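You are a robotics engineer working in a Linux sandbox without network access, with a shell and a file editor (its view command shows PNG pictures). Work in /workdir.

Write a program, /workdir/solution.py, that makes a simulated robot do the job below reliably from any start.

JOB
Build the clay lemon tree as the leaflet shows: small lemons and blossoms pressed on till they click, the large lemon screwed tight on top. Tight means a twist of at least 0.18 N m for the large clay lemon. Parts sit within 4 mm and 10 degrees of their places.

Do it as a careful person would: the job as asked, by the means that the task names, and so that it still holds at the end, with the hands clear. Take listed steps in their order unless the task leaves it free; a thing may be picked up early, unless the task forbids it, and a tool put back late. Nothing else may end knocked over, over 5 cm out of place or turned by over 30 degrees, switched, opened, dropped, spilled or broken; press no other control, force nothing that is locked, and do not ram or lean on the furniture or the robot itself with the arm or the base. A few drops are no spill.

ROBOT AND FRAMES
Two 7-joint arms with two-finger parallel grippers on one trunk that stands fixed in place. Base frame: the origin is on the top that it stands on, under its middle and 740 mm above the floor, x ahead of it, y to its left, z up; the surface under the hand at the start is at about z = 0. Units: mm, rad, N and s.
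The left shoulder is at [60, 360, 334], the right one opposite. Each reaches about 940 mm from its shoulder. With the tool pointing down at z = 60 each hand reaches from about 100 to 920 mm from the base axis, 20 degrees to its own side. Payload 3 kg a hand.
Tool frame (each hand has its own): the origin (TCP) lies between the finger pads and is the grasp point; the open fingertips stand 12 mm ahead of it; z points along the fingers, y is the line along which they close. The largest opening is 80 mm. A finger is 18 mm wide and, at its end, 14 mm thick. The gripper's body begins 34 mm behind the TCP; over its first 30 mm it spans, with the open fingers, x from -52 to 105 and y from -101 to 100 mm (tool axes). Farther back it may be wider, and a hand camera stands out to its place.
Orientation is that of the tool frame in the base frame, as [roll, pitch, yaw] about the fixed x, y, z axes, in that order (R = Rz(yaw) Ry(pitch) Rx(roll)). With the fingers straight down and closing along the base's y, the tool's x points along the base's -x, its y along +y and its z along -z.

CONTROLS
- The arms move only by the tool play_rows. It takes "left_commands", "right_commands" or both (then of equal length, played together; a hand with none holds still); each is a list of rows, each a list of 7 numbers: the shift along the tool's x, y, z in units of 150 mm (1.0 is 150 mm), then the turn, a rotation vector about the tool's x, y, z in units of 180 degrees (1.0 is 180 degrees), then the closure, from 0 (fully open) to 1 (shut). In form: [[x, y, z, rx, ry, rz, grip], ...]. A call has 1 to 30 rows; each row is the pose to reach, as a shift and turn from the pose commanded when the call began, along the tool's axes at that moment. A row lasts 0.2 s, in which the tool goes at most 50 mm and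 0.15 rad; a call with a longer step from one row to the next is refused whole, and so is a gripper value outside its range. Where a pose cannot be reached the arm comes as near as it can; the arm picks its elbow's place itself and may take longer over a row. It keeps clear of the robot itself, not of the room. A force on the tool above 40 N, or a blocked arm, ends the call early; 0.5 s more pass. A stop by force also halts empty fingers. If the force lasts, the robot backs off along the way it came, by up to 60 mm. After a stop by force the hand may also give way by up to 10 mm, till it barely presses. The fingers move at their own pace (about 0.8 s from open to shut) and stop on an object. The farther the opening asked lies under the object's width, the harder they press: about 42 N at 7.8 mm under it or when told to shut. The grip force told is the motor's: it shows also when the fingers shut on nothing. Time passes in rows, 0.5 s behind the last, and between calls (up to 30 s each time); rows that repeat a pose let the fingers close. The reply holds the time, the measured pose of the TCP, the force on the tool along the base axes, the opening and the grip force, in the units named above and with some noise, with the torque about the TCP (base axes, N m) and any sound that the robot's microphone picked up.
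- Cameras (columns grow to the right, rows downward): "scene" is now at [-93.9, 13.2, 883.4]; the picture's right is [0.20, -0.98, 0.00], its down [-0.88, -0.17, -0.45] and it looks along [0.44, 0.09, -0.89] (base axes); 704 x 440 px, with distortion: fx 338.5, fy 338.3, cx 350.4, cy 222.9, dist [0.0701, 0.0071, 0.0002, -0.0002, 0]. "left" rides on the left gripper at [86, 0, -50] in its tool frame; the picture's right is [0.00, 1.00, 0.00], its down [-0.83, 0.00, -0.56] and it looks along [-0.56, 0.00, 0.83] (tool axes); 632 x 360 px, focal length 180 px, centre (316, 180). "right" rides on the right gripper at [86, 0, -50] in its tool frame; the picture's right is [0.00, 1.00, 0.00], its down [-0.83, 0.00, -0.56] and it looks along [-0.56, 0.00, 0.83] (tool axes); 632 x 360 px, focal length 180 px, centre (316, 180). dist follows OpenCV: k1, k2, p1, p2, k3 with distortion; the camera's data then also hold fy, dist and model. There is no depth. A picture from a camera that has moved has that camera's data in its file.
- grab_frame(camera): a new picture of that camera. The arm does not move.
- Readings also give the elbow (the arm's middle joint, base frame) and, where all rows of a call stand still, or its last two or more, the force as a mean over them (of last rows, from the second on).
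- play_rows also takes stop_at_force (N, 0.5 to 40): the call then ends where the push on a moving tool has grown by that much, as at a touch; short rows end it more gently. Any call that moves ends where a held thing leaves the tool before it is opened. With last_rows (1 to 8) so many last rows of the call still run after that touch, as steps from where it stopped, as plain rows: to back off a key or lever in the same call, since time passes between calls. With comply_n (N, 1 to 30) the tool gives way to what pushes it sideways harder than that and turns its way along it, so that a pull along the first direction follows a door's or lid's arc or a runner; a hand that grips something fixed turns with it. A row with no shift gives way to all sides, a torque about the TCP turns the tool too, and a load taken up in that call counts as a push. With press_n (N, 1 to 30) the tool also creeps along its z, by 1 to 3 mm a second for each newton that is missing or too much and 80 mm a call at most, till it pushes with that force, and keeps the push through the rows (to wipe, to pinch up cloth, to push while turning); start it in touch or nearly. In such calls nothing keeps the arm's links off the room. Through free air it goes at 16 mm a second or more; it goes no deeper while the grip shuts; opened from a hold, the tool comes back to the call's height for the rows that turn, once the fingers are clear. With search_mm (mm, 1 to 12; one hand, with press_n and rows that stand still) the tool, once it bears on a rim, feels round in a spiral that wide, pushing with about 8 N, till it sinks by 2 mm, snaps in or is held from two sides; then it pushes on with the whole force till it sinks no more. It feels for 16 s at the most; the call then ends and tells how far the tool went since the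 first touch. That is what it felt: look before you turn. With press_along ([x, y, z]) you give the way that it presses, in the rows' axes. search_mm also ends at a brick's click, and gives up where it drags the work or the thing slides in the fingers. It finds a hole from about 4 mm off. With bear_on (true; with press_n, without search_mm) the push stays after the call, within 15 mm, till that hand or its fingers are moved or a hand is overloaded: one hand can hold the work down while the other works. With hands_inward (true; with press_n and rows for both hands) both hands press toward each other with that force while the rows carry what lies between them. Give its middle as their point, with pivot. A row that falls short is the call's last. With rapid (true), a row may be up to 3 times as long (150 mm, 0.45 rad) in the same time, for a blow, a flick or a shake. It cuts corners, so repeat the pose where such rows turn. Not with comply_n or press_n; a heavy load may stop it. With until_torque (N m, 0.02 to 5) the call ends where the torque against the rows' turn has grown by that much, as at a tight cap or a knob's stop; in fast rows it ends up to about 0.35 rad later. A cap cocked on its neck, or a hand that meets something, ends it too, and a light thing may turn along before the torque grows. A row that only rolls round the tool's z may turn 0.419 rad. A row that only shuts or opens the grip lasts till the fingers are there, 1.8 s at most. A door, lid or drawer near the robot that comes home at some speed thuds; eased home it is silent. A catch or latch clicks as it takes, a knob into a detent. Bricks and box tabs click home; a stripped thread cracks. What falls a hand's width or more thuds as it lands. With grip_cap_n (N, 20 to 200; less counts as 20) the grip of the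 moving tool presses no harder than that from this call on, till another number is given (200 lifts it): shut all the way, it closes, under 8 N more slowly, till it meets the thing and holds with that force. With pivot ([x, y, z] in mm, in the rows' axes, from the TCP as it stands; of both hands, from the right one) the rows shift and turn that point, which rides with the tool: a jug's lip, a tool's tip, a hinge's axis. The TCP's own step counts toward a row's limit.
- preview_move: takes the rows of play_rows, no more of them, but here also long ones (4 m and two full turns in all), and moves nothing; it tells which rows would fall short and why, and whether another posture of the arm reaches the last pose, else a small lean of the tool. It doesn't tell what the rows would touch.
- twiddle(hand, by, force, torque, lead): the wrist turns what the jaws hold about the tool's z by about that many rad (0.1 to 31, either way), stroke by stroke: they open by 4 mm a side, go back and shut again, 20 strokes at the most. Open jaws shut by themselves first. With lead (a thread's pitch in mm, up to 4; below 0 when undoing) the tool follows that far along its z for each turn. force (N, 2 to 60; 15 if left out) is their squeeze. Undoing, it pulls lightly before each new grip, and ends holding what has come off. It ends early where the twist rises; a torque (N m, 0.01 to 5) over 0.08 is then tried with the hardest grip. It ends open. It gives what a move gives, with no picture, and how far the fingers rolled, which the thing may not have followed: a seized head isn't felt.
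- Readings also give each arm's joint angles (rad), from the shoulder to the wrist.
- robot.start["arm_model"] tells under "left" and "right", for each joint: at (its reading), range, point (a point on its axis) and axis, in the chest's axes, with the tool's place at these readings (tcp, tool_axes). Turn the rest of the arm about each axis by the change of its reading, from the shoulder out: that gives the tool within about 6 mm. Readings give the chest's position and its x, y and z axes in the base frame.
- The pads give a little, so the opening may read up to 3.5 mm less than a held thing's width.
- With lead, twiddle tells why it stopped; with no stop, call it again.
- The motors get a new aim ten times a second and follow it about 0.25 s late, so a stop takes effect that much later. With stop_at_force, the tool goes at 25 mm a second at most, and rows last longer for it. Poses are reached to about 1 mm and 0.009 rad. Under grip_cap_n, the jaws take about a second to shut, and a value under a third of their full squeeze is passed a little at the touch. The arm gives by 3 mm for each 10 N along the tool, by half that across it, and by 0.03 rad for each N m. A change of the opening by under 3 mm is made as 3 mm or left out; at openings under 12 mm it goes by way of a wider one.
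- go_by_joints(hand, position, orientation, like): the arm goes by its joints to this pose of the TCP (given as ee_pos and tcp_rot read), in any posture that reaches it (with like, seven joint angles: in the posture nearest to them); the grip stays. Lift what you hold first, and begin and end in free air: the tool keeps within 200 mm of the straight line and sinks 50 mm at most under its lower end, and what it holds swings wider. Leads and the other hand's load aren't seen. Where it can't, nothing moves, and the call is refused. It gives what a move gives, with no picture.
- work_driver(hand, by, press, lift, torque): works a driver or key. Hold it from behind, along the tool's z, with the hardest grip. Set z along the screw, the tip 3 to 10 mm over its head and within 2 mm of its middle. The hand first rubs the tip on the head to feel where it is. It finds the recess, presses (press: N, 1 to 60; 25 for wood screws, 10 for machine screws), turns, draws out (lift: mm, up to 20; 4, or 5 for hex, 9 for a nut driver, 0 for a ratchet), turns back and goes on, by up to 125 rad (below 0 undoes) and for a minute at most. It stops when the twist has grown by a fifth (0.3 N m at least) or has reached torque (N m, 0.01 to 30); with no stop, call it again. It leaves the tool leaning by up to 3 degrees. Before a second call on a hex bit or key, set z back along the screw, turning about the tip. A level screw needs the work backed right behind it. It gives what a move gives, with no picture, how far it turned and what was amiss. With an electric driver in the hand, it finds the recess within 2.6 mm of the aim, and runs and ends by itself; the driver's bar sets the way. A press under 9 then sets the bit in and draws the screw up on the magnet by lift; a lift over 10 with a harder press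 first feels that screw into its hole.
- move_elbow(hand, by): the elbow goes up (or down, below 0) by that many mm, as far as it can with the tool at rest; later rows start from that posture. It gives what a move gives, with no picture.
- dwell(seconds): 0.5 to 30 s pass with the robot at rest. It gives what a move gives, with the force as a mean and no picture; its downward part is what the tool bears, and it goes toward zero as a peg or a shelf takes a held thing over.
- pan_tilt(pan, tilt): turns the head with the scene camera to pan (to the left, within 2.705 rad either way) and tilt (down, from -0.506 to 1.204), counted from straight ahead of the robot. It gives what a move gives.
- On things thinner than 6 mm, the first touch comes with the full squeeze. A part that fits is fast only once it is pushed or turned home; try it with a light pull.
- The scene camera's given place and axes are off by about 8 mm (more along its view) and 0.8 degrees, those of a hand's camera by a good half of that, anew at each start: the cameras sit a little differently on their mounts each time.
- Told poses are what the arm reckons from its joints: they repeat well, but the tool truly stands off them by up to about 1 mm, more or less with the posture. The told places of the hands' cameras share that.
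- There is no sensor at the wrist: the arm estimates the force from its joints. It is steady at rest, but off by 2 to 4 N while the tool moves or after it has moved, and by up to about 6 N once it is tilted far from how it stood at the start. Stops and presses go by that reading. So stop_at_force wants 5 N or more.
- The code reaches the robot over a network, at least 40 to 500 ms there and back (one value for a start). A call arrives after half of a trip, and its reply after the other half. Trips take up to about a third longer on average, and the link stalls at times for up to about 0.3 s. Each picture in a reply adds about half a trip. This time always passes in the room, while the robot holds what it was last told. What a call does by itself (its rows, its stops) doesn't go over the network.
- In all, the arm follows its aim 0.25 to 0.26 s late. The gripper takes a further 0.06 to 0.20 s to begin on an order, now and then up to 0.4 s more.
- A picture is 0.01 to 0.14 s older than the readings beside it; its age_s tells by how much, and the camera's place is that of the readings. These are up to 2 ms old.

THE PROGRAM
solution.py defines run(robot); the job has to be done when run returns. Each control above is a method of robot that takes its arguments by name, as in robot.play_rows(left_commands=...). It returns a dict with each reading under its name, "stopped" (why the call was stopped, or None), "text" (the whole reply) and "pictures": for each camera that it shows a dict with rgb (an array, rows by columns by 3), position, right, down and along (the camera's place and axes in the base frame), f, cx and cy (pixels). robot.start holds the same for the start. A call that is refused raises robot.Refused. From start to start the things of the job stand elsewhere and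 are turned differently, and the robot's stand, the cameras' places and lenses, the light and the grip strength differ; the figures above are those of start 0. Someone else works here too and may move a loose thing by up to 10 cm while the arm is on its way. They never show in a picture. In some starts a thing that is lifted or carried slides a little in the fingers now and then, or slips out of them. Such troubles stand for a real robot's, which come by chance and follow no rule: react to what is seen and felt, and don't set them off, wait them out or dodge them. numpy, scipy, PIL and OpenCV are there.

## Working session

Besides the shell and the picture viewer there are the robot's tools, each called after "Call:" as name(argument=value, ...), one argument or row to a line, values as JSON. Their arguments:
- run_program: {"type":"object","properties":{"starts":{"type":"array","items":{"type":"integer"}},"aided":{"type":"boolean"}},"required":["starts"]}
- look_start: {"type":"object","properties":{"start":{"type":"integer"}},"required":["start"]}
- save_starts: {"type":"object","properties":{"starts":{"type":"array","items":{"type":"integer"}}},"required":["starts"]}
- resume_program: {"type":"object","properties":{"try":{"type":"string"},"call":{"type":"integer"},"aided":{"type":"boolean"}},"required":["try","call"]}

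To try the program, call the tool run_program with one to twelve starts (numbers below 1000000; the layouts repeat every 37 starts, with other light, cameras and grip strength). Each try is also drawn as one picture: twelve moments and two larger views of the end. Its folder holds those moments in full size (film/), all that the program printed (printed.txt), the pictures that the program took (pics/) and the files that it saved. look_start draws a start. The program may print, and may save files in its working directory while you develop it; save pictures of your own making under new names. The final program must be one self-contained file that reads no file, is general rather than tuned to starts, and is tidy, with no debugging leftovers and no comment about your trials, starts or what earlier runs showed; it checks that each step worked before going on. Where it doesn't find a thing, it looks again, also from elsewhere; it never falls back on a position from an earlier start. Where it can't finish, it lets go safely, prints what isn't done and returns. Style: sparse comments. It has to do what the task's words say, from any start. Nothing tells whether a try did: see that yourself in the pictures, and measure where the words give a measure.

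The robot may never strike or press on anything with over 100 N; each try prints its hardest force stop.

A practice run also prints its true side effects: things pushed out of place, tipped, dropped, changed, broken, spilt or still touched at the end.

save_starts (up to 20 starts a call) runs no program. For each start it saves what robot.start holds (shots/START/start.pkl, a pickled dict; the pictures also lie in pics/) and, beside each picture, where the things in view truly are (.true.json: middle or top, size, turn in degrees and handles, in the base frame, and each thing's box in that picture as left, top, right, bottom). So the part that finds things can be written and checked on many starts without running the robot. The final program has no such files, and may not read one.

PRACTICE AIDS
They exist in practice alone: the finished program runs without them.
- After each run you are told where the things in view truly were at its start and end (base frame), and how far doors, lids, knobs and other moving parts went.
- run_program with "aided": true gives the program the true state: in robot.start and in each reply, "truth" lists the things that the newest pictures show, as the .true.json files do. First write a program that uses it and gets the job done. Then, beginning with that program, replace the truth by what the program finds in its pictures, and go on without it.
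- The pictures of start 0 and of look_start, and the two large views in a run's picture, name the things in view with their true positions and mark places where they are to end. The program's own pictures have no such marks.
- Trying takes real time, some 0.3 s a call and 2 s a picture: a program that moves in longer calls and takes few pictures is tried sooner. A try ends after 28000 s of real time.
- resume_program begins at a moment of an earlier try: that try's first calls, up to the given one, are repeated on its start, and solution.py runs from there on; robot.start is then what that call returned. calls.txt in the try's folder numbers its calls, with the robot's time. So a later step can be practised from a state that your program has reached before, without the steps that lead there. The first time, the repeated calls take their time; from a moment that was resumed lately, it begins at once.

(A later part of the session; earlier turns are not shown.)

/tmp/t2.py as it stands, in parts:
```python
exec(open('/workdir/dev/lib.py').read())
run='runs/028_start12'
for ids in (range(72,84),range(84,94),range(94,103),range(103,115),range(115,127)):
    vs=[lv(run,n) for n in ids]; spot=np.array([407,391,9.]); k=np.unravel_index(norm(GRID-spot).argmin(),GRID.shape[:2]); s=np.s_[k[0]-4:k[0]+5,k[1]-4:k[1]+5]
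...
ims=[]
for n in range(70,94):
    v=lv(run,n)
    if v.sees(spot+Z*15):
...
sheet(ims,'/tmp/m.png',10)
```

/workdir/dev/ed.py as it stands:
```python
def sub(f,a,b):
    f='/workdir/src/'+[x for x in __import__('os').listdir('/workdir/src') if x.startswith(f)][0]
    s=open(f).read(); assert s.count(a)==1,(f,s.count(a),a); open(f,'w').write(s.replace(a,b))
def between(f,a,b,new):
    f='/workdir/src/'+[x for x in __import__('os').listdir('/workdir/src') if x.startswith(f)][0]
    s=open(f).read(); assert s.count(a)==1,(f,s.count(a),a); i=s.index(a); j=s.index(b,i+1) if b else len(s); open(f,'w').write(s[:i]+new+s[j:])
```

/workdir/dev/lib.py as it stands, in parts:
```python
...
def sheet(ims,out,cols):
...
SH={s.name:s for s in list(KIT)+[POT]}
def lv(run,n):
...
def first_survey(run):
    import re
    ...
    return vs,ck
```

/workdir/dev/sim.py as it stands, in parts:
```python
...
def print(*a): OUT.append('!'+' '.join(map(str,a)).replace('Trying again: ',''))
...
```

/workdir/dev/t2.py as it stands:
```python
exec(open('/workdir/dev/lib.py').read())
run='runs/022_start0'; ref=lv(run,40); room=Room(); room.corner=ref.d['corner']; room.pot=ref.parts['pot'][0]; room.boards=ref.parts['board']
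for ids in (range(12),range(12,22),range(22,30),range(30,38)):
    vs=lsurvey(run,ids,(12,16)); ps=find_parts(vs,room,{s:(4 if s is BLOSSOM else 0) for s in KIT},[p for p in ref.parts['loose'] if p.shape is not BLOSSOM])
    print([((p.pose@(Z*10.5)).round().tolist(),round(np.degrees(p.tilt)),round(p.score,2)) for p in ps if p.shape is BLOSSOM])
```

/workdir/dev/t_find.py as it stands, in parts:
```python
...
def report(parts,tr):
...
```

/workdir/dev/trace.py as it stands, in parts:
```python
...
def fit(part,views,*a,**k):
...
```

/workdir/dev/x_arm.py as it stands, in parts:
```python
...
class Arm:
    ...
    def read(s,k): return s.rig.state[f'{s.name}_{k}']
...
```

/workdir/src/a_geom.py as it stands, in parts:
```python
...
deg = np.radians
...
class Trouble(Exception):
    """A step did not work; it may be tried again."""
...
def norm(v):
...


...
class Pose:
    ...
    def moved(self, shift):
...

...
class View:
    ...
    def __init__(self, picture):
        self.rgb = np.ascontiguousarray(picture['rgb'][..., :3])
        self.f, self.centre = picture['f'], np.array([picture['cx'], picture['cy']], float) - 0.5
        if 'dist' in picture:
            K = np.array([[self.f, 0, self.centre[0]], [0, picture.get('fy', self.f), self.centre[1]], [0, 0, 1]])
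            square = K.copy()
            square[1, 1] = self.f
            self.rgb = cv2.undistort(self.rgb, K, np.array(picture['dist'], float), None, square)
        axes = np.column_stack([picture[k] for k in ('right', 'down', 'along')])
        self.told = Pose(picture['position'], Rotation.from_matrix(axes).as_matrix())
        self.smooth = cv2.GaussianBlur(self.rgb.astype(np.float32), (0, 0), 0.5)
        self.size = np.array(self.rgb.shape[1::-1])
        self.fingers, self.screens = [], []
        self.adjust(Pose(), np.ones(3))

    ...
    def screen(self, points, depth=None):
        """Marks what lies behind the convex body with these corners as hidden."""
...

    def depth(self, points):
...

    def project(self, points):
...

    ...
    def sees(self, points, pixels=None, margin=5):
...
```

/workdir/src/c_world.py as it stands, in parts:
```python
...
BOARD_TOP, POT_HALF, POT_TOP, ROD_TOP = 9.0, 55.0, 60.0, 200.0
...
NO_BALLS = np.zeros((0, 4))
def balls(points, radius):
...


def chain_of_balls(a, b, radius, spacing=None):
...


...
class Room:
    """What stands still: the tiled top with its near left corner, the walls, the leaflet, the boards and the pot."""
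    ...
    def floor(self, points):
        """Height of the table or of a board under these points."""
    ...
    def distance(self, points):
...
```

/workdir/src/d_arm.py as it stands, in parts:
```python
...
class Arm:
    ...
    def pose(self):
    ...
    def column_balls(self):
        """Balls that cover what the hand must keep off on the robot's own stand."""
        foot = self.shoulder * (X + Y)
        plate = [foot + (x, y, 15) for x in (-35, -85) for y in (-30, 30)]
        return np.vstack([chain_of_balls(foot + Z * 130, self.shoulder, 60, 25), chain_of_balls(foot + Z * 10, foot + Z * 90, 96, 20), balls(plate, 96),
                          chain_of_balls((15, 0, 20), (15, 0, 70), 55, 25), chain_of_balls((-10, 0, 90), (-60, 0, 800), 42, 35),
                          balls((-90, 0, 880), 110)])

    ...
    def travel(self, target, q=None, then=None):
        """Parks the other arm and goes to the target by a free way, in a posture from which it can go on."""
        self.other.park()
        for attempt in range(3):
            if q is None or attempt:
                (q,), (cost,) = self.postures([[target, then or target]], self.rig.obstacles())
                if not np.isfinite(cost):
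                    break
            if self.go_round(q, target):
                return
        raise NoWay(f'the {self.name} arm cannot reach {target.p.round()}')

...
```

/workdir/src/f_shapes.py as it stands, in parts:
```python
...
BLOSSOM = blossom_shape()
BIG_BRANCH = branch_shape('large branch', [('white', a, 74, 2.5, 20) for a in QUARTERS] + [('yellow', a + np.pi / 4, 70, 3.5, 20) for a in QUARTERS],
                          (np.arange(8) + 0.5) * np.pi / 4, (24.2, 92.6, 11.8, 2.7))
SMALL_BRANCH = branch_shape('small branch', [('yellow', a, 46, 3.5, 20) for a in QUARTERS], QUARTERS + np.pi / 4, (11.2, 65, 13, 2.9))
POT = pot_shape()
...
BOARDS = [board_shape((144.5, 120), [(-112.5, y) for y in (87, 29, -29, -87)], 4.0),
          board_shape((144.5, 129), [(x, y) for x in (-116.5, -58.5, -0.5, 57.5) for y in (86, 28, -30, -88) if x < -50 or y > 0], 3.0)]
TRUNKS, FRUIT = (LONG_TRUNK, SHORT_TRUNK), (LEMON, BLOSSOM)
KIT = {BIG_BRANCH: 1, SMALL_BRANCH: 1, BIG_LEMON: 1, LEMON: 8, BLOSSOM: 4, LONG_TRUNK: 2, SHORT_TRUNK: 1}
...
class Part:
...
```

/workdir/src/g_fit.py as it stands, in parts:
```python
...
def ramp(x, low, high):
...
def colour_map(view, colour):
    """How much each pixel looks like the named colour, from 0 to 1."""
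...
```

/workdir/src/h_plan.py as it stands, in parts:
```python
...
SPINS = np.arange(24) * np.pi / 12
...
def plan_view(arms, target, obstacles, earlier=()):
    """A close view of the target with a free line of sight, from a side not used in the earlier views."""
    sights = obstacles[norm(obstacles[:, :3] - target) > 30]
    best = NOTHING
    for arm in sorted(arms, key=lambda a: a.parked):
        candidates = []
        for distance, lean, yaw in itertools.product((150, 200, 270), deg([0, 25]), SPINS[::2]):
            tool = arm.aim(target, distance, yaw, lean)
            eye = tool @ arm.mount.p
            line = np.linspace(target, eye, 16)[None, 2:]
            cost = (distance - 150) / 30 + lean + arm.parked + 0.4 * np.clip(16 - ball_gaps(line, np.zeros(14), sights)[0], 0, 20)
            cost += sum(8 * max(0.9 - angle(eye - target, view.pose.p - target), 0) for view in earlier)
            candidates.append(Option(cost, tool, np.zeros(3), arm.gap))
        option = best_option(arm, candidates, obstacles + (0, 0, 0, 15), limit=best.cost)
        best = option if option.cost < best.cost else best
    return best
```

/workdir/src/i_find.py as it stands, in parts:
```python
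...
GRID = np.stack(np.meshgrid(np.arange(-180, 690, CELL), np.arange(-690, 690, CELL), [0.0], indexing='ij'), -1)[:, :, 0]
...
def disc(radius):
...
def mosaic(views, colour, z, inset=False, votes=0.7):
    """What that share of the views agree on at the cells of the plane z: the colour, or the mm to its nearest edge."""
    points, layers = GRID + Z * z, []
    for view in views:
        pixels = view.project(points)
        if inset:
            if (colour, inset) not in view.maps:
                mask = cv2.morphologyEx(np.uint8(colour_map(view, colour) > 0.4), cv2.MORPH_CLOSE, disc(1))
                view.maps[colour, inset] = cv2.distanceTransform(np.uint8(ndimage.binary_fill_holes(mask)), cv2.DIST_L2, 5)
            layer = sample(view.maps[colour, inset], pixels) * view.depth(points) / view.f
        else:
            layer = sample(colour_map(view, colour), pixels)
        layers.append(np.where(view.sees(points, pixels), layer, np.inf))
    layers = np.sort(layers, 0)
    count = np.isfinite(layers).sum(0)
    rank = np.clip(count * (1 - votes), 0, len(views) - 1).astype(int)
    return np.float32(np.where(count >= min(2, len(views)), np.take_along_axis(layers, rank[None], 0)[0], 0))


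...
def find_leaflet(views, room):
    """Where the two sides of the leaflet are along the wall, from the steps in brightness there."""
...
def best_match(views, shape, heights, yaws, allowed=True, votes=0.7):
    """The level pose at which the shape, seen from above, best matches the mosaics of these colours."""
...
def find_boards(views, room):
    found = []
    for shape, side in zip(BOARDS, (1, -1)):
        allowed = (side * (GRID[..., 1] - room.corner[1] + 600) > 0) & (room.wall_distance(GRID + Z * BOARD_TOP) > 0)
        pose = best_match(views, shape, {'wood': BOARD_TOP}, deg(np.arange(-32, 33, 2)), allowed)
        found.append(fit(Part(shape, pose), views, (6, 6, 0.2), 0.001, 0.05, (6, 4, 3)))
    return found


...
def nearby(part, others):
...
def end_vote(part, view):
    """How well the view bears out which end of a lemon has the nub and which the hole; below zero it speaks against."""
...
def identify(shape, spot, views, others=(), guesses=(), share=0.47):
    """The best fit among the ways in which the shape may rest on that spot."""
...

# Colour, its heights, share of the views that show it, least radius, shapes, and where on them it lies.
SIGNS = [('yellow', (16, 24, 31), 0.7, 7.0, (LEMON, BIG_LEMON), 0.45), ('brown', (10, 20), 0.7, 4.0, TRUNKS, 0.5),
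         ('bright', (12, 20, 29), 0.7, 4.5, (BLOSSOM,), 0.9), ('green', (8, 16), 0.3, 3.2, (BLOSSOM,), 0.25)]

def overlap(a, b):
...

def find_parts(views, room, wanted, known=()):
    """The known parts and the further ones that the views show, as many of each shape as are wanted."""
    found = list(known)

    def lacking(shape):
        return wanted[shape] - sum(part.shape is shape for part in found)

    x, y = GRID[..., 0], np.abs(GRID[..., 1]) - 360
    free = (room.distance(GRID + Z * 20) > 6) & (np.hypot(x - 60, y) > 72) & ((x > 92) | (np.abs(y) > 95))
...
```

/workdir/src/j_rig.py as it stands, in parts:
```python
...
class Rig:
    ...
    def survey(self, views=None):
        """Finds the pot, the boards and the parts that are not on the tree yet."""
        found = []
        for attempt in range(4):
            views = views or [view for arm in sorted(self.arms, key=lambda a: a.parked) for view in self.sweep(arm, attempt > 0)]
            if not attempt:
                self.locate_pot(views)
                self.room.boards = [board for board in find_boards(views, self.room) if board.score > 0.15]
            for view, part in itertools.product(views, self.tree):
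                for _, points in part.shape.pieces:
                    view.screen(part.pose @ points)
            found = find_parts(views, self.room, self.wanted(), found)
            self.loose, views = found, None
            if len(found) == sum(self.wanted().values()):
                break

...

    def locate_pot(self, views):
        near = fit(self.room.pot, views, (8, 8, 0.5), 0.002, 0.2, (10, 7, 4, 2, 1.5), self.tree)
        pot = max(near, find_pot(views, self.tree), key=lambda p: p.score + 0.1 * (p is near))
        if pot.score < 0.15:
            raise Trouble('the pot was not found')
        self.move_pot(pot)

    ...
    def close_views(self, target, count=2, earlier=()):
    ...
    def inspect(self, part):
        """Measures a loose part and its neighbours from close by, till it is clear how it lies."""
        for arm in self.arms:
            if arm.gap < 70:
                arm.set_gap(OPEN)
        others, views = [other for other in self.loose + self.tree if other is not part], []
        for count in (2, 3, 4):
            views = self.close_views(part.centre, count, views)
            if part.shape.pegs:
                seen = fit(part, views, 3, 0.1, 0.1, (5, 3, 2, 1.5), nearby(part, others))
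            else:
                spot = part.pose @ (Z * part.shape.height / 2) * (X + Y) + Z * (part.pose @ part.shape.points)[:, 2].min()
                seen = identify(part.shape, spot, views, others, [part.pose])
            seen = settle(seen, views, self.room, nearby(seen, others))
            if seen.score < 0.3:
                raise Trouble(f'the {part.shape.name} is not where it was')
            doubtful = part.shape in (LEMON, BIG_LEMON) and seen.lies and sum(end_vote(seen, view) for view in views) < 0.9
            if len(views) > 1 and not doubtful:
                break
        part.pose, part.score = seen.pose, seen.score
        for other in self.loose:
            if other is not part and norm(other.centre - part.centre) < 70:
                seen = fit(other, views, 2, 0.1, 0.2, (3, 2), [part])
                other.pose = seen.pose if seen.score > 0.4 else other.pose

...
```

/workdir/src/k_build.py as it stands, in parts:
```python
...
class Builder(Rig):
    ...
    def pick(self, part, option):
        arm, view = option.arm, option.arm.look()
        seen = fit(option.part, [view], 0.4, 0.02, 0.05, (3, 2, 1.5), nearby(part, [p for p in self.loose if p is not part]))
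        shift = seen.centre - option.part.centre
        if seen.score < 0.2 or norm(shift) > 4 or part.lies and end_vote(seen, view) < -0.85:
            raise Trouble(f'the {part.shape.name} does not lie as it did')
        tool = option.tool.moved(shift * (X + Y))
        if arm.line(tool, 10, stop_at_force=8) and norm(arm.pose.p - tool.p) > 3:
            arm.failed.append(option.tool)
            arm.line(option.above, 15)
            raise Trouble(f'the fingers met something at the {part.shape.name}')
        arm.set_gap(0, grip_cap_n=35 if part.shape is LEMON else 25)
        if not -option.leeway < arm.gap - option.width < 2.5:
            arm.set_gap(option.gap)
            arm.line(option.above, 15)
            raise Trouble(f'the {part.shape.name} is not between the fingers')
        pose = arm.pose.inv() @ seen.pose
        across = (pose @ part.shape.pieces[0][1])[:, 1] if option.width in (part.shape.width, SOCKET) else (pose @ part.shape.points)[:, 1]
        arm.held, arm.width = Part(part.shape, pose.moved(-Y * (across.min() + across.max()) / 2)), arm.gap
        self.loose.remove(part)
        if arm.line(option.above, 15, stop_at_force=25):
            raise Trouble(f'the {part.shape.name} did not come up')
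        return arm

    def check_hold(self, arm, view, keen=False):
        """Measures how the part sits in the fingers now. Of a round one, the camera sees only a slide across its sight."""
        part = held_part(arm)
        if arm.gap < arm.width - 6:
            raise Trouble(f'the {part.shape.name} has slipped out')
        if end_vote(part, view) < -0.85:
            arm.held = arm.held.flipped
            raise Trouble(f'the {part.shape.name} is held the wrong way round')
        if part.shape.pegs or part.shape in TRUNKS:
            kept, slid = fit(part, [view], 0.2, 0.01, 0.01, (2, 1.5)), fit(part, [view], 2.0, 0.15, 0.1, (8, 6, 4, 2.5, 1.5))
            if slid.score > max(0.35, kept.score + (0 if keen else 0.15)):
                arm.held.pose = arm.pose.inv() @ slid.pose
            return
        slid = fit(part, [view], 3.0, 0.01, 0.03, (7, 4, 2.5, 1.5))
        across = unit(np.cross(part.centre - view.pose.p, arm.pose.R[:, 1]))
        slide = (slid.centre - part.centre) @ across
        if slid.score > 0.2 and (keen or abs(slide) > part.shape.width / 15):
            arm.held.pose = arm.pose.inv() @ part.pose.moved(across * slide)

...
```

View /tmp/m.png

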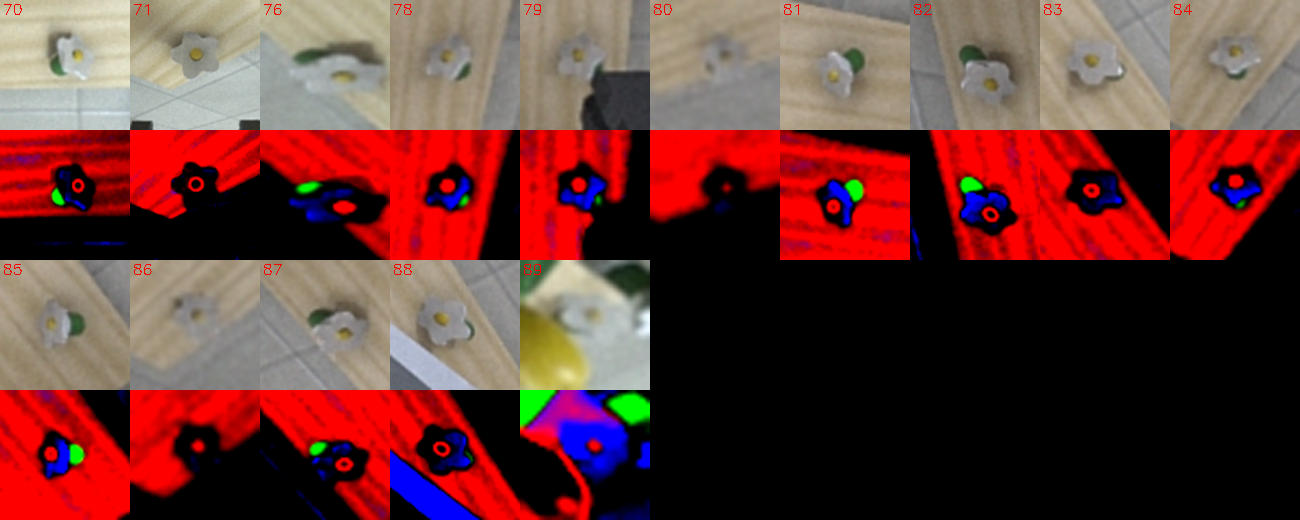

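```bash
cd /workdir; cat > /tmp/e.py <<'E'
exec(open('/workdir/dev/ed.py').read())
between('g_',"        r, g, b = np.moveaxis(image, -1, 0)","        around = ","""        usual = cv2.medianBlur(view.rgb, 41) * view.balance.astype(np.float32)
        r, g, b = np.moveaxis(image, -1, 0)
        warm, tint = (r - g) / (g + 12), (g - b) / (g + 12)
        tinge = tint - (usual[..., 1] - usual[..., 2]) / (usual[..., 1] + 12)
""")
between('g_',"            'bright': lambda","            'steel'","""            'bright': lambda: ramp(np.abs(tint + 0.03) + np.abs(warm), 0.3, 0.16) * np.maximum(ramp(b / (usual[..., 2] + 3), 1.05, 1.2), ramp(-tinge, 0.07, 0.16)),
            'tinged': lambda: ramp(tinge, 0.05, 0.16),
""")
E
python3 /tmp/e.py; cat > dev/t_signs.py <<'E'
exec(open('/workdir/dev/lib.py').read())
import re
def sets():
    for run in sorted(glob.glob('runs/02[68]*')+glob.glob('runs/03*')):
        if not os.path.exists(run+'/ck1.pkl'): continue
        vs,ck=first_survey(run); yield run[5:],vs,ck
        for l in re.findall(r'< survey v(\d+)',open(run+'/log.txt').read())[1:3]: yield run[5:]+'@'+l,[lv(run,n) for n in range(int(l)-11,int(l)+1)],ck
k=int(sys.argv[1])
for i,(name,vs,ck) in enumerate(sets()):
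    if i%2!=k: continue
    room=Room(); room.corner=ck['corner']; room.leaflet=find_leaflet(vs,room); room.pot=[Part(POT,Pose(p,R)) for kk,n,p,R,*_ in ck['parts'] if kk=='pot'][0]
    room.boards=[Part(BOARDS[int(p[1]<0)],Pose(p,R)) for kk,n,p,R,*_ in ck['parts'] if kk=='board']
    tr={}
    for v in vs:
        for t in (v.d['truth'] if isinstance(v.d['truth'],list) else v.d['truth']['things'] if v.d['truth'] else []): tr[tuple(np.round(t['centre'],-1))]=t
    known=vs[-1].parts.get('loose',[]) or [Part(SH[n],Pose(p,R)) for kk,n,p,R,*_ in ck['parts'] if kk=='loose']
    bl=[p.centre for p in known if p.shape is BLOSSOM]
    if not bl: continue
    tree=vs[-1].parts.get('tree',[])
    for v,p in itertools.product(vs,tree):
        for _,pts in p.shape.pieces: v.screen(p.pose@pts)
    taken=np.vstack([p.balls for p in known if p.shape.pegs]+[balls(Z*1e3,0)])
    x, y = GRID[..., 0], np.abs(GRID[..., 1]) - 360
    free = (room.distance(GRID + Z * 20) > 6) & (np.hypot(x - 60, y) > 72) & ((x > 92) | (np.abs(y) > 95))
    free &= (np.hypot(x - 10, y + 360) > 55) & (x > room.corner[0] + 12)
    row=f'{name:18s}'
    for c,hs,votes,least in [('bright',(12,20,29),.7,4.5),('green',(8,16),.3,3.2),('tinged',(10,16,22,31),.6,2.0)]:
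        st=cv2.GaussianBlur(np.max([mosaic(vs,c,z,True,votes) for z in hs],0),(0,0),.7)
        pk=free&(st>least)&(st<4*least)&(st==cv2.dilate(st,disc(4))); o=np.argsort(-st[pk]); sp,sv=GRID[pk][o],st[pk][o]
        m=[(norm(taken[:,:2]-s[:2])-taken[:,3]).min()>5 for s in sp]; sp,sv=sp[m],sv[m]
        row+=f' | {c[0]} n{len(sp)}'
        for c0 in bl:
            j=[j for j,s in enumerate(sp) if norm((s-c0)[:2])<17]; row+=(f' {j[0]}:{sv[j[0]]:.0f}' if j else ' -')+('t' if room.floor(c0)==0 else '')
    print(row,flush=True)
E
python3 dev/t_signs.py 0 > /tmp/a.txt 2>&1 & python3 dev/t_signs.py 1 > /tmp/b.txt 2>&1; wait; cat /tmp/a.txt /tmp/b.txt
```

```text
026_start0         | b n4 1:10 0:10 -t 2:10 | g n1 - - 0:6t - | t n2 - - -t -
026_start3         | b n4 2:9 -t 0:10 1:9 | g n1 - 0:6t - - | t n5 - 2:4t - -
028_start10        | b n4 3:10 1:10 2:10 0:11 | g n0 - - - - | t n6 - - - -
028_start15        | b n4 0:10 2:10 -t 1:10 | g n1 - - 0:6t - | t n4 - - 0:5t -
028_start15@149    | b n2 - - -t - | g n0 - - -t - | t n0 - - -t -
028_start2@68      | b n5 1:10 3:9 2:9 0:10 | g n0 - - - - | t n0 - - - -
028_start4@33      | b n3 -t 0:11 1:10 -t | g n2 1:5t - - 0:6t | t n2 1:3t - - 0:5t
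026_start0@64      | b n5 0:10 2:10 1:10 3:9t | g n0 - - - -t | t n1 - - - -t
028_start1         | b n5 3:9 2:10 1:10 0:10 | g n0 - - - - | t n1 - - - -
028_start12        | b n5 1:10 -t 2:10 0:10 | g n1 - 0:6t - - | t n2 - 1:5t - -
028_start15@134    | b n1 - - -t - | g n0 - - -t - | t n0 - - -t -
028_start2         | b n5 0:10 3:9 1:10 2:9 | g n0 - - - - | t n3 - - - -
028_start4         | b n3 -t 0:10 1:10 -t | g n2 1:5t - - 0:6t | t n3 2:3t - - 1:5t
```

```bash
cd /workdir; cat > /tmp/e.py <<'E'
exec(open('/workdir/dev/ed.py').read())
between('g_',"        usual = cv2.medianBlur","        around = ","""        r, g, b = np.moveaxis(image, -1, 0)
        _, usual_g, usual_b = np.moveaxis(view.usual * view.balance, -1, 0)
        warm, tint = (r - g) / (g + 12), (g - b) / (g + 12)
""")
between('g_',"            'bright': lambda","            'steel'","""            'pale': lambda: ramp(np.abs(tint + 0.03) + np.abs(warm), 0.3, 0.16) * np.maximum(
                ramp(b / (usual_b + 3), 1.05, 1.2), ramp((usual_g - usual_b) / (usual_g + 12) - tint, 0.07, 0.16)),
""")
sub('a_',"        self.size = np.array","        self.usual = cv2.medianBlur(self.rgb, 41)\n        self.size = np.array")
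sub('i_',"('bright', (12","('pale', (12")
between('i_',"def find_parts(",None,'''def sightings(views, shapes, allowed, floor, taken, count):
    """Fits of the shapes at the places in the allowed cells where their colours show; floor tells the cells' heights."""
    found = []
    for colour, heights, votes, least, kinds, share in SIGNS:
        kinds = [shape for shape in kinds if shape in shapes]
        if kinds:
            strength = cv2.GaussianBlur(np.max([mosaic(views, colour, floor.min() + z, True, votes) for z in heights], 0), (0, 0), 0.7)
            peaks = allowed & (strength > least) & (strength < 4 * least) & (strength == cv2.dilate(strength, disc(4)))
            spots = (GRID + Z * floor[..., None])[peaks][np.argsort(-strength[peaks])]
            spots = [spot for spot in spots if np.all(norm(taken[:, :2] - spot[:2]) - taken[:, 3] > 5)]
            found += [identify(shape, spot, views, share=share) for spot in spots[:count] for shape in kinds]
    return found


def find_parts(views, room, tree, known, last_seen):
    """The known loose parts and the further ones that the views show: where they were last seen, on the table, or on the pot and the tree."""
    found = list(known)

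    def lacking():
        return [shape for shape, count in KIT.items() for _ in range(count - sum(part.shape is shape for part in found + tree))]

    def take(candidates, least):
        for part in sorted(candidates, key=lambda p: -p.score):
            if part.shape in lacking() and part.score > least and not any(overlap(part, p) for p in found + tree):
                found.append(part)

    x, y = GRID[..., 0], np.abs(GRID[..., 1]) - 360
    free = (room.distance(GRID + Z * 20) > 6) & (np.hypot(x - 60, y) > 72) & ((x > 92) | (np.abs(y) > 95))
    free &= (np.hypot(x - 10, y + 360) > 55) & (x > room.corner[0] + 12)
    take([fit(part, views, 1.5, 0.05, 0.1, (3, 2, 1.5), nearby(part, [p for p in last_seen if p is not part])) for part in last_seen], 0.42)
    for shape in (BIG_BRANCH, SMALL_BRANCH):
        if shape in lacking():
            pose = best_match(views, shape, {'green': 10, 'yellow': 18}, deg(np.arange(0, 90, 5)), free)
            take([fit(Part(shape, pose.moved(Z * room.floor(pose.p))), views, (6, 6, 5), 0.1, 0.2, (7, 5, 3, 2, 1.5))], 0.25)
    taken = np.vstack([NO_BALLS] + [part.balls for part in found])
    take(sightings(views, lacking(), free, room.floor(GRID), taken, len(lacking()) + 6), 0.28)
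    taken = np.vstack([NO_BALLS] + [part.balls - (0, 0, 0, 4) for part in tree if part.shape in FRUIT])
    for reach, z in [(POT_HALF + 15, POT_TOP)] + [(part.shape.half[0], part.pose.p[2] + 5) for part in tree if part.shape.pegs]:
        take(sightings(views, lacking(), norm(GRID - room.pot.pose.p) < reach, np.full(free.shape, z), taken, 3), 0.33)
    return found
''')
between('j_',"            found = find_parts(","    def locate_pot","""            found, views = find_parts(views, self.room, self.tree, found, last_seen), None
            self.loose = found + [part for part in last_seen if not any(overlap(part, p) for p in found)]
            if len(found) + len(self.tree) == sum(KIT.values()):
                break
        self.loose = found

""")
sub('j_',"        found = []\n        for attempt in range(4):","        found, last_seen = [], self.loose\n        for attempt in range(4):")
sub('j_',"""            views = self.close_views(part.centre, count, views)
""","""            views = self.close_views(part.centre, count, views)
            if not views:
                return
""")
sub('d_',"""chain_of_balls((-10, 0, 90), (-60, 0, 800), 42, 35),
                          balls((-90, 0, 880), 110)])""","""chain_of_balls((-10, 0, 90), (-60, 0, 800), 42, 35),
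                          balls((-90, 0, 880), 110), *(chain_of_balls((x, 0, 40), (x - 50, 0, 760), 42, 120) for x in (-130, -250))])""")
sub('h_',"itertools.product((150, 200, 270), deg([0, 25]), SPINS[::2])","itertools.product((150, 200, 270), deg([0, 25, 55, -25]), SPINS[::2])")
sub('h_',"cost = (distance - 150) / 30 + lean + arm.parked","cost = (distance - 150) / 30 + 4 * (lean - 0.2) ** 2 + 2 * (lean < 0) + arm.parked")
between('k_',"        if seen.score < 0.2 or norm(shift) > 4","        tool = option.tool.moved","""        if seen.score < (0.08 if part.shape is BLOSSOM else 0.2) or norm(shift) > 4 or part.lies and end_vote(seen, view) < -0.85:
            raise Trouble(f'the {part.shape.name} does not lie as it did')
""")
sub('k_',"        if part.shape.pegs or part.shape in TRUNKS:\n","        if part.shape.pegs:\n")
sub('k_',"        for attempt in range(3):\n            try:","        for attempt in range(6):\n            try:")
E
python3 /tmp/e.py; grep -n "wanted" src/*.py; cat dev/t_find.py | head -30
```

```text
src/i_find.py:75:            wanted = np.uint8(colours == colour)
src/i_find.py:76:            score = score + cv2.filter2D(np.float32(layer), -1, 1.5 * wanted - 0.5 * cv2.dilate(wanted, disc(3)), borderType=cv2.BORDER_CONSTANT)
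exec(open('/workdir/dev/lib.py').read())
NM={LEMON:'small clay lemon',BLOSSOM:'white clay blossom',LONG_TRUNK:'long trunk piece',SHORT_TRUNK:'short trunk piece',BIG_BRANCH:'large leafy branch',SMALL_BRANCH:'small leafy branch',BIG_LEMON:'x'}
def report(parts,tr):
    tr=[t for t in tr if 'pot' not in t['name']]
    for p in parts:
        c=p.pose@(Z*{BIG_BRANCH:10,SMALL_BRANCH:10}.get(p.shape,p.shape.height/2)); m=[t for t in tr if norm(c-t['centre'])<12 and t['name']==NM[p.shape]]
        tl=np.degrees(p.tilt)
        if m:
            tr.remove(m[0]); e=c-m[0]['centre']; dt=tl-m[0]['tilt']
            if 'trunk' in p.shape.name: dt=min(tl,180-tl)-min(m[0]['tilt'],180-m[0]['tilt'])
            if norm(e)>2.2 or abs(dt)>8 or p.score<.4: print('   ',p.shape.name,c.round(),'err',e.round(1),'tilt',round(tl),m[0]['tilt'],round(p.score,2))
        elif p.score<.5 or p.shape not in(LEMON,BIG_LEMON): print('    unlisted',p.shape.name,c.round(),round(tl),round(p.score,2))
    for t in tr: print('    MISSED',t['name'],t['centre'],t['tilt'])
for n in map(int,sys.argv[1:]):
    t0=time.time(); sv=View(pickle.load(open(SURV[n]+'/scene.pkl','rb'))['pictures']['scene']) if os.path.exists(SURV[n]+'/scene.pkl') else None
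    sv.adjust(Pose(),white_balance([sv])); room=Room(); p0=find_pot([sv])
    vs=survey(n); pot=find_pot(vs); room.pot=pot; room.corner=find_corner(vs)
    for v in vs: v.screen(pot.pose@POT.pieces[0][1]*1); v.screen(pot.pose@brick((-50,-50,0),(50,50,55)))
    bs=find_boards(vs,room); room.boards=bs
    tp=[t for t in truth(n) if 'pot' in t['name']][0]
    print(n,room.corner.round(),'scene pot',(p0.pose.p-pot.pose.p).round(),round(p0.score,2),'pot',(pot.pose.p-tp['centre'])[:2].round(1),round((np.degrees(pot.pose.yaw)-tp['yaw']+45)%90-45,1),round(pot.score,2),'boards',[(*b.pose.p[:2].round(1).tolist(),round(float(np.degrees(b.pose.yaw)),1),round(b.score,2)) for b in bs],round(time.time()-t0,1))
    t0=time.time(); cands=parts=find_parts(vs,room,KIT); print('  ',len(parts),'found',len(cands),'cands',round(time.time()-t0,1),'s; best rejected',[(c.shape.name,round(c.score,2)) for c in sorted(cands,key=lambda c:-c.score) if not any(overlap(c,p) for p in parts)][:2])
    report(parts,truth(n))
```

```bash
cd /workdir; cat > /tmp/e.py <<'E'
exec(open('/workdir/dev/ed.py').read())
between('i_',"    take([fit(part, views, 1.5","    for shape in (BIG_BRANCH","")
sub('i_',"    take(sightings(views, lacking(), free, room.floor(GRID), taken, len(lacking()) + 6), 0.28)\n",
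"""    again = [fit(part, views, 1.5, 0.05, 0.1, (3, 2, 1.5)) for part in last_seen if part.shape in lacking()]
    take([part for part in again if part.score > 0.38] + sightings(views, lacking(), free, room.floor(GRID), taken, len(lacking()) + 6), 0.28)
""")
E
python3 /tmp/e.py; cat > dev/t_find2.py <<'E'
exec(open('/workdir/dev/t_find.py').read().split('for n in map')[0])
import re
def truths(vs):
    tr={}
    for v in vs:
        t0=v.d['truth']
        for t in (t0 if isinstance(t0,list) else t0['things'] if t0 else []):
            if not any(norm(np.subtract(t['centre'],k))<5 for k in tr): tr[tuple(t['centre'])]=t
    return list(tr.values())
for arg in sys.argv[1:]:
    run,_,l=arg.partition('@'); run=glob.glob('runs/'+run)[0]
    vs,ck=first_survey(run); room=Room(); room.corner=ck['corner']; room.leaflet=find_leaflet(vs,room); tree=[]
    room.pot=[Part(POT,Pose(p,R)) for kk,n,p,R,*_ in ck['parts'] if kk=='pot'][0]
    room.boards=[Part(BOARDS[int(p[1]<0)],Pose(p,R)) for kk,n,p,R,*_ in ck['parts'] if kk=='board']
    if l: a,b=map(int,l.split('-')); vs=[lv(run,n) for n in range(a,b+1)]; tree=vs[-1].parts.get('tree',[])
    for v,p in itertools.product(vs,tree):
        for _,pts in p.shape.pieces: v.screen(p.pose@pts)
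    t0=time.time(); parts=find_parts(vs,room,tree,[],[]); print(arg,len(parts)+len(tree),'found',round(time.time()-t0),'s')
    report(parts,[t for t in truths(vs) if t['centre'][2]<60])
E
python3 dev/t_find2.py 028_start12@72-83 028_start12@84-93 028_start12 028_start15@123-134 028_start4 > /tmp/a.txt 2>&1 & python3 dev/t_find2.py 028_start2 028_start10 028_start1 026_start3 028_start15 > /tmp/b.txt 2>&1; wait; cat /tmp/a.txt /tmp/b.txt
```

```text
028_start12@72-83 18 found 5 s
    unlisted blossom [486. 296.   6.] 51 0.35
    MISSED white clay blossom [407.0, 391.0, 20.0] 70
028_start12@84-93 17 found 7 s
    MISSED white clay blossom [407.0, 391.0, 20.0] 70
028_start12 18 found 9 s
028_start15@123-134 18 found 1 s
028_start4 18 found 9 s
028_start2 18 found 9 s
028_start10 18 found 7 s
028_start1 18 found 8 s
026_start3 18 found 9 s
028_start15 18 found 8 s
    short trunk piece [269. 435.  10.] err [ 0.4 -0.1 -2.6] tilt 30 28 0.78
```

```bash
cd /workdir; sed -i "s/'bright'/'pale'/; s/range(70,94)/range(76,94)/" /tmp/t2.py; cat >> /tmp/t2.py <<'E'
vs=[lv(run,n) for n in range(72,84)]
ims=[np.uint8(np.clip(mosaic(vs,c,z,True,vo)*25,0,255))[170:240,310:390][::-1,::-1] for c,z,vo in (('pale',12,.7),('pale',20,.7),('pale',29,.7),('green',16,.3))]
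cv2.imwrite('/tmp/m2.png',cv2.resize(np.hstack(ims),None,fx=4,fy=4))
sheet([cv2.imread('/tmp/m.png'),cv2.imread('/tmp/m2.png')],'/tmp/m.png',1)
E
python3 /tmp/t2.py
```

```text
range(72, 84) ['pale12:1.0', 'pale20:2.2', 'pale29:1.3', 'green8:2.6', 'green16:3.6'] 7 0.5443941203231689
range(84, 94) ['pale12:0.7', 'pale20:2.1', 'pale29:0.4', 'green8:0.5', 'green16:2.4'] 6 0.49068148772689546
range(94, 103) ['pale12:2.5', 'pale20:2.4', 'pale29:2.3', 'green8:0.0', 'green16:0.0'] 4 0.5465785883457225
range(103, 115) ['pale12:0.9', 'pale20:1.5', 'pale29:1.7', 'green8:1.5', 'green16:3.1'] 7 0.5760078912657706
range(115, 127) ['pale12:0.1', 'pale20:0.0', 'pale29:0.0', 'green8:0.0', 'green16:0.0'] 6 0.47231216004865667
```

View /tmp/m.png

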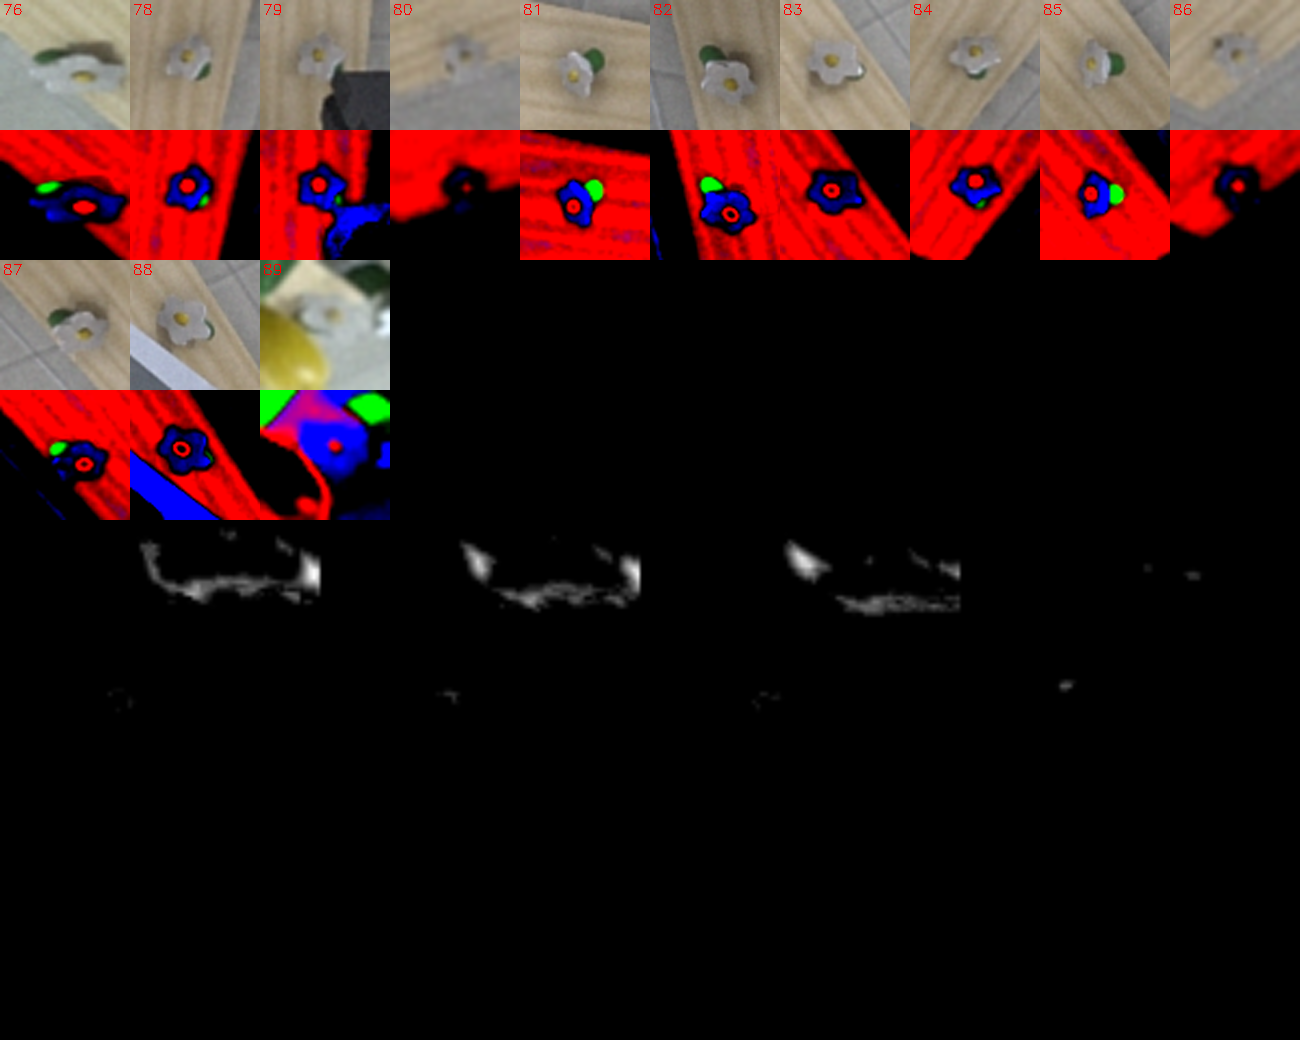

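```bash
cd /workdir; cat > /tmp/e.py <<'E'
exec(open('/workdir/dev/ed.py').read())
between('g_',"            'pale': lambda","            'steel'","""            'pale': lambda: np.maximum(ramp(np.abs(tint + 0.03) + np.abs(warm), 0.3, 0.16) * ramp(b / (usual_b + 3), 1.05, 1.2),
                                       ramp((usual_g - usual_b) / (usual_g + 12) - tint, 0.04, 0.12) * ramp(np.abs(warm), 0.2, 0.12)),
""")
sub('i_',"('pale', (12, 20, 29), 0.7,","('pale', (12, 20, 29), 0.6,")
sub('i_',"    found = list(known)\n","    found = [part for part in known if part.score > SURE]\n")
sub('i_',"    again = [fit(part, views, 1.5, 0.05, 0.1, (3, 2, 1.5)) for part in last_seen if part.shape in lacking()]\n    take([part for part in again if part.score > 0.38] + sightings(",
"    again = [fit(part, views, 1.5, 0.05, 0.1, (3, 2, 1.5)) for part in last_seen if part.shape in lacking()]\n    take(known + again + sightings(")
sub('i_',"(7, 5, 3, 2, 1.5))], 0.25)","(7, 5, 3, 2, 1.5))], 0.25)")
sub('i_',"# Colour, its heights,","SURE = 0.4\n# Colour, its heights,")
sub('j_',"            if len(found) + len(self.tree) == sum(KIT.values()):","            if sum(part.score > SURE for part in found) + len(self.tree) == sum(KIT.values()):")
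E
python3 /tmp/e.py;python3 dev/t_find2.py 028_start12@72-83 028_start12@84-93 028_start12@94-102 028_start12@103-114 028_start12 028_start15@123-134 028_start4 > /tmp/a.txt 2>&1 & python3 dev/t_find2.py 028_start2 028_start10 028_start1 026_start3 028_start15 > /tmp/b.txt 2>&1; wait; cat /tmp/a.txt /tmp/b.txt
```

```text
028_start12@72-83 18 found 6 s
    unlisted blossom [486. 298.   7.] 50 0.35
    MISSED white clay blossom [407.0, 391.0, 20.0] 70
028_start12@84-93 17 found 10 s
    MISSED white clay blossom [407.0, 391.0, 20.0] 70
028_start12@94-102 18 found 7 s
    unlisted blossom [294.  13.  70.] 69 0.36
    MISSED white clay blossom [407.0, 391.0, 20.0] 70
028_start12@103-114 18 found 8 s
    unlisted blossom [261.  59.  71.] 78 0.42
    MISSED white clay blossom [407.0, 391.0, 20.0] 70
028_start12 18 found 10 s
028_start15@123-134 18 found 1 s
028_start4 18 found 9 s
028_start2 18 found 10 s
028_start10 18 found 8 s
028_start1 18 found 9 s
026_start3 18 found 9 s
028_start15 18 found 9 s
    short trunk piece [269. 435.  10.] err [ 0.4 -0.1 -2.6] tilt 30 28 0.78
```

```bash
cd /workdir; sed -i 's/(.pale.,12,.7),(.pale.,20,.7),(.pale.,29,.7)/("pale",12,.6),("pale",20,.6),("pale",29,.6)/; s/^sheet(\[cv2.imread.*/a,b=cv2.imread("\/tmp\/m.png"),cv2.imread("\/tmp\/m2.png"); cv2.imwrite("\/tmp\/m.png",np.vstack([a[:260,:1280],b]))/' /tmp/t2.py; python3 /tmp/t2.py
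```

```text
range(72, 84) ['pale12:3.9', 'pale20:4.1', 'pale29:3.2', 'green8:2.6', 'green16:3.6'] 7 0.5443941203231689
range(84, 94) ['pale12:4.8', 'pale20:4.5', 'pale29:3.8', 'green8:0.5', 'green16:2.4'] 6 0.49068148772689546
range(94, 103) ['pale12:4.9', 'pale20:5.0', 'pale29:4.9', 'green8:0.0', 'green16:0.0'] 4 0.5465785883457225
range(103, 115) ['pale12:4.5', 'pale20:4.3', 'pale29:3.2', 'green8:1.5', 'green16:3.1'] 7 0.5760078912657706
range(115, 127) ['pale12:3.8', 'pale20:3.4', 'pale29:0.0', 'green8:0.0', 'green16:0.0'] 6 0.47231216004865667
```

View /tmp/m.png

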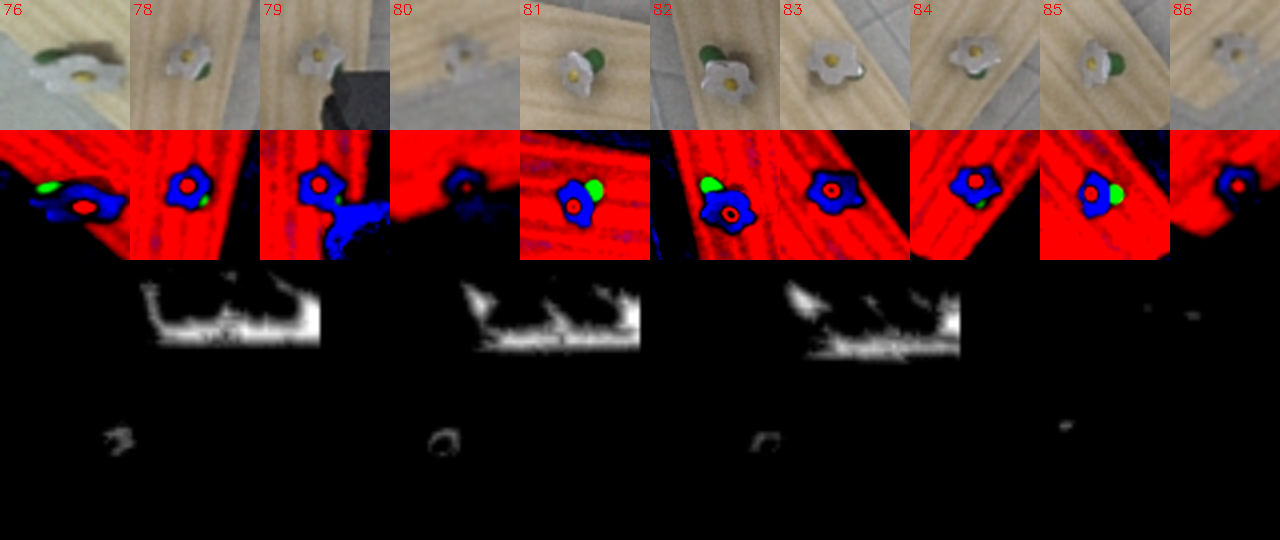

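```bash
cd /workdir; cat > /tmp/e.py <<'E'
exec(open('/workdir/dev/ed.py').read())
sub('i_',"cv2.MORPH_CLOSE, disc(1))","cv2.MORPH_CLOSE, disc(3 if colour == 'pale' else 1))")
sub('i_',"""        take(sightings(views, lacking(), norm(GRID - room.pot.pose.p) < reach, np.full(free.shape, z), taken, 3), 0.33)
""","""        strays = sightings(views, lacking(), norm(GRID - room.pot.pose.p) < reach, np.full(free.shape, z), taken, 3)
        take([replace(part, score=part.score - 0.15) for part in strays])
""")
sub('i_',"    def take(candidates, least):","    def take(candidates):")
sub('i_',"part.score > least and","part.score > 0.26 and")
sub('i_',"(7, 5, 3, 2, 1.5))], 0.25)","(7, 5, 3, 2, 1.5))])")
sub('i_',"len(lacking()) + 6), 0.28)","len(lacking()) + 6))")
sub('i_',"free = (room.distance(GRID + Z * 20) > 6)","free = (room.distance(GRID + Z * 20) > 4)")
E
python3 /tmp/e.py;python3 dev/t_find2.py 028_start12@72-83 028_start12@84-93 028_start12@94-102 028_start12@103-114 028_start12@115-126 028_start12 028_start15@123-134 > /tmp/a.txt 2>&1 & python3 dev/t_find2.py 028_start2 028_start10 028_start1 026_start3 028_start15 028_start4 > /tmp/b.txt 2>&1; wait; cat /tmp/a.txt /tmp/b.txt
```

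```text
028_start12@72-83 18 found 7 s
    unlisted blossom [486. 301.   7.] 51 0.34
    MISSED white clay blossom [407.0, 391.0, 20.0] 70
028_start12@84-93 18 found 7 s
028_start12@94-102 18 found 7 s
028_start12@103-114 18 found 8 s
    unlisted blossom [269.  97.  71.] 75 0.32
    MISSED white clay blossom [407.0, 391.0, 20.0] 70
028_start12@115-126 17 found 11 s
    MISSED white clay blossom [407.0, 391.0, 20.0] 70
028_start12 18 found 11 s
028_start15@123-134 18 found 1 s
028_start2 18 found 10 s
028_start10 18 found 10 s
028_start1 18 found 11 s
026_start3 18 found 10 s
028_start15 18 found 11 s
    short trunk piece [269. 435.  10.] err [ 0.4 -0.1 -2.6] tilt 30 28 0.78
028_start4 18 found 10 s
```

```bash
cd /workdir; cat > /tmp/t3.py <<'E'
src=open('/workdir/dev/t_find2.py').read()
exec(src.split('for arg in')[0])
_id=identify
def identify(shape,spot,views,**k):
    r=_id(shape,spot,views,**k); print('    ',spot[:2].round(),round(r.score,2),end=''); return r
exec('for arg in'+src.split('for arg in')[1])
E
python3 /tmp/t3.py 028_start12@72-83 028_start12@103-114 028_start12@115-126
```

```text
     [195. 198.] 0.41     [195. 198.] 0.77     [ 462. -186.] 0.74     [ 462. -186.] 0.25     [ 369. -114.] 0.79     [ 369. -114.] 0.31     [ 270. -294.] 0.83     [ 270. -294.] 0.21     [ 468. -408.] 0.76     [ 468. -408.] 0.2     [336. 441.] 0.77     [336. 441.] 0.59     [252. 276.] 0.49     [252. 276.] 0.79     [-87. -12.] 0.14     [-87. -12.] 0.15     [-60.  12.] 0.2     [-60.  12.] 0.17     [489. 237.] 0.31     [486. 300.] 0.34     [483. 336.] 0.24     [-63.   9.] 0.15     [-78.   6.] 0.09     [-75. -84.] 0.11     [-63.  54.] 0.07028_start12@72-83 18 found 7 s
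    unlisted blossom [486. 301.   7.] 51 0.34
    MISSED white clay blossom [407.0, 391.0, 20.0] 70
     [195. 198.] 0.39     [195. 198.] 0.76     [ 462. -186.] 0.74     [ 462. -186.] 0.27     [ 372. -111.] 0.77     [ 372. -111.] 0.32     [ 270. -294.] 0.81     [ 270. -294.] 0.23     [ 468. -408.] 0.77     [ 468. -408.] 0.22     [336. 441.] 0.79     [336. 441.] 0.58     [252. 273.] 0.49     [252. 273.] 0.78     [-75.   6.] 0.1     [489. 321.] 0.14     [480. 306.] 0.16     [474. 288.] 0.17     [-63.  54.] 0.07     [396.  63.] 0.18     [-75.  63.] 0.07     [-75. -84.] 0.11     [279.  93.] 0.47     [267.  48.] 0.32     [315.  48.] 0.0     [345. -12.] 0.2     [297.  21.] 0.09     [327.  18.] 0.27028_start12@103-114 18 found 8 s
    unlisted blossom [269.  97.  71.] 75 0.32
    MISSED white clay blossom [407.0, 391.0, 20.0] 70
     [195. 195.] 0.4     [195. 195.] 0.76     [ 465. -186.] 0.7     [ 465. -186.] 0.31     [ 369. -114.] 0.71     [ 369. -114.] 0.28     [ 468. -408.] 0.77     [ 468. -408.] 0.23     [ 270. -294.] 0.67     [ 270. -294.] 0.17     [336. 450.] 0.75     [336. 450.] 0.45     [252. 273.] 0.38     [252. 273.] 0.83     [-87. -93.] 0.08     [-87. -93.] 0.07     [-75.  18.] 0.13     [570. 393.] 0.11     [582. 402.] 0.14     [-81. -54.] 0.17     [618. 423.] 0.16     [282.  30.] 0.12     [264.  60.] 0.24     [306.   6.] 0.08     [288.  27.] 0.25     [288.  12.] 0.1     [336.  24.] 0.0     [375.  30.] 0.18     [402.  66.] 0.17     [363.  42.] 0.11     [273.  48.] 0.13     [300.   3.] 0.08     [375.  24.] 0.14028_start12@115-126 17 found 10 s
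    MISSED white clay blossom [407.0, 391.0, 20.0] 70
```

```bash
cd /workdir; cat > /tmp/t4.py <<'E'
exec(open('/workdir/dev/lib.py').read())
run='runs/028_start12'
for ids in (range(72,84),range(103,115),range(115,127)):
    vs=[lv(run,n) for n in ids]; spot=np.array([405,389,22.]); k=np.unravel_index(norm(GRID-spot*(X+Y)).argmin(),GRID.shape[:2])
    print([f"{n}{v.d['hand'][0]}:{mosaic([v],'pale',22,True)[k]:.0f}/{v.depth(spot):.0f}" for n,v in zip(ids,vs) if v.sees(spot)],mosaic(vs,'pale',20,True,.6)[k[0]-3:k[0]+4,k[1]-3:k[1]+4].max())
ims=[]
for n in list(range(72,84))+list(range(115,127)):
    v=lv(run,n)
    if v.sees(spot):
        x,y=v.project(spot).astype(int); r=int(45*v.f/v.depth(spot)); c=np.s_[max(y-r,0):y+r,max(x-r,0):x+r]; mosaic([v],'pale',22,True)
        ims.append(np.vstack([cv2.resize(a,(100,100),interpolation=cv2.INTER_CUBIC) for a in (v.rgb[c][...,::-1],np.uint8(np.clip(np.dstack([255*colour_map(v,'pale'),40*v.maps['pale',True],0*v.cover.clip(0,1)]),0,255))[c])])); cv2.putText(ims[-1],str(n),(2,14),0,.5,(0,0,255),1)
sheet(ims,'/tmp/m.png',13)
E
python3 /tmp/t4.py
```

```text
['76r:2/333', '78l:5/358', '79l:10/343', '80l:0/552', '81l:5/295', '82l:4/260', '83l:8/325'] 5.46883
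['103l:2/88', '104l:5/357', '105l:10/342', '106l:0/552', '107l:4/294', '108l:7/261', '109l:1/326', '114r:0/332'] 4.142656
['116r:0/534', '120l:7/311', '121l:10/299', '122l:0/489', '125l:6/319', '126l:0/551'] 2.743148
```

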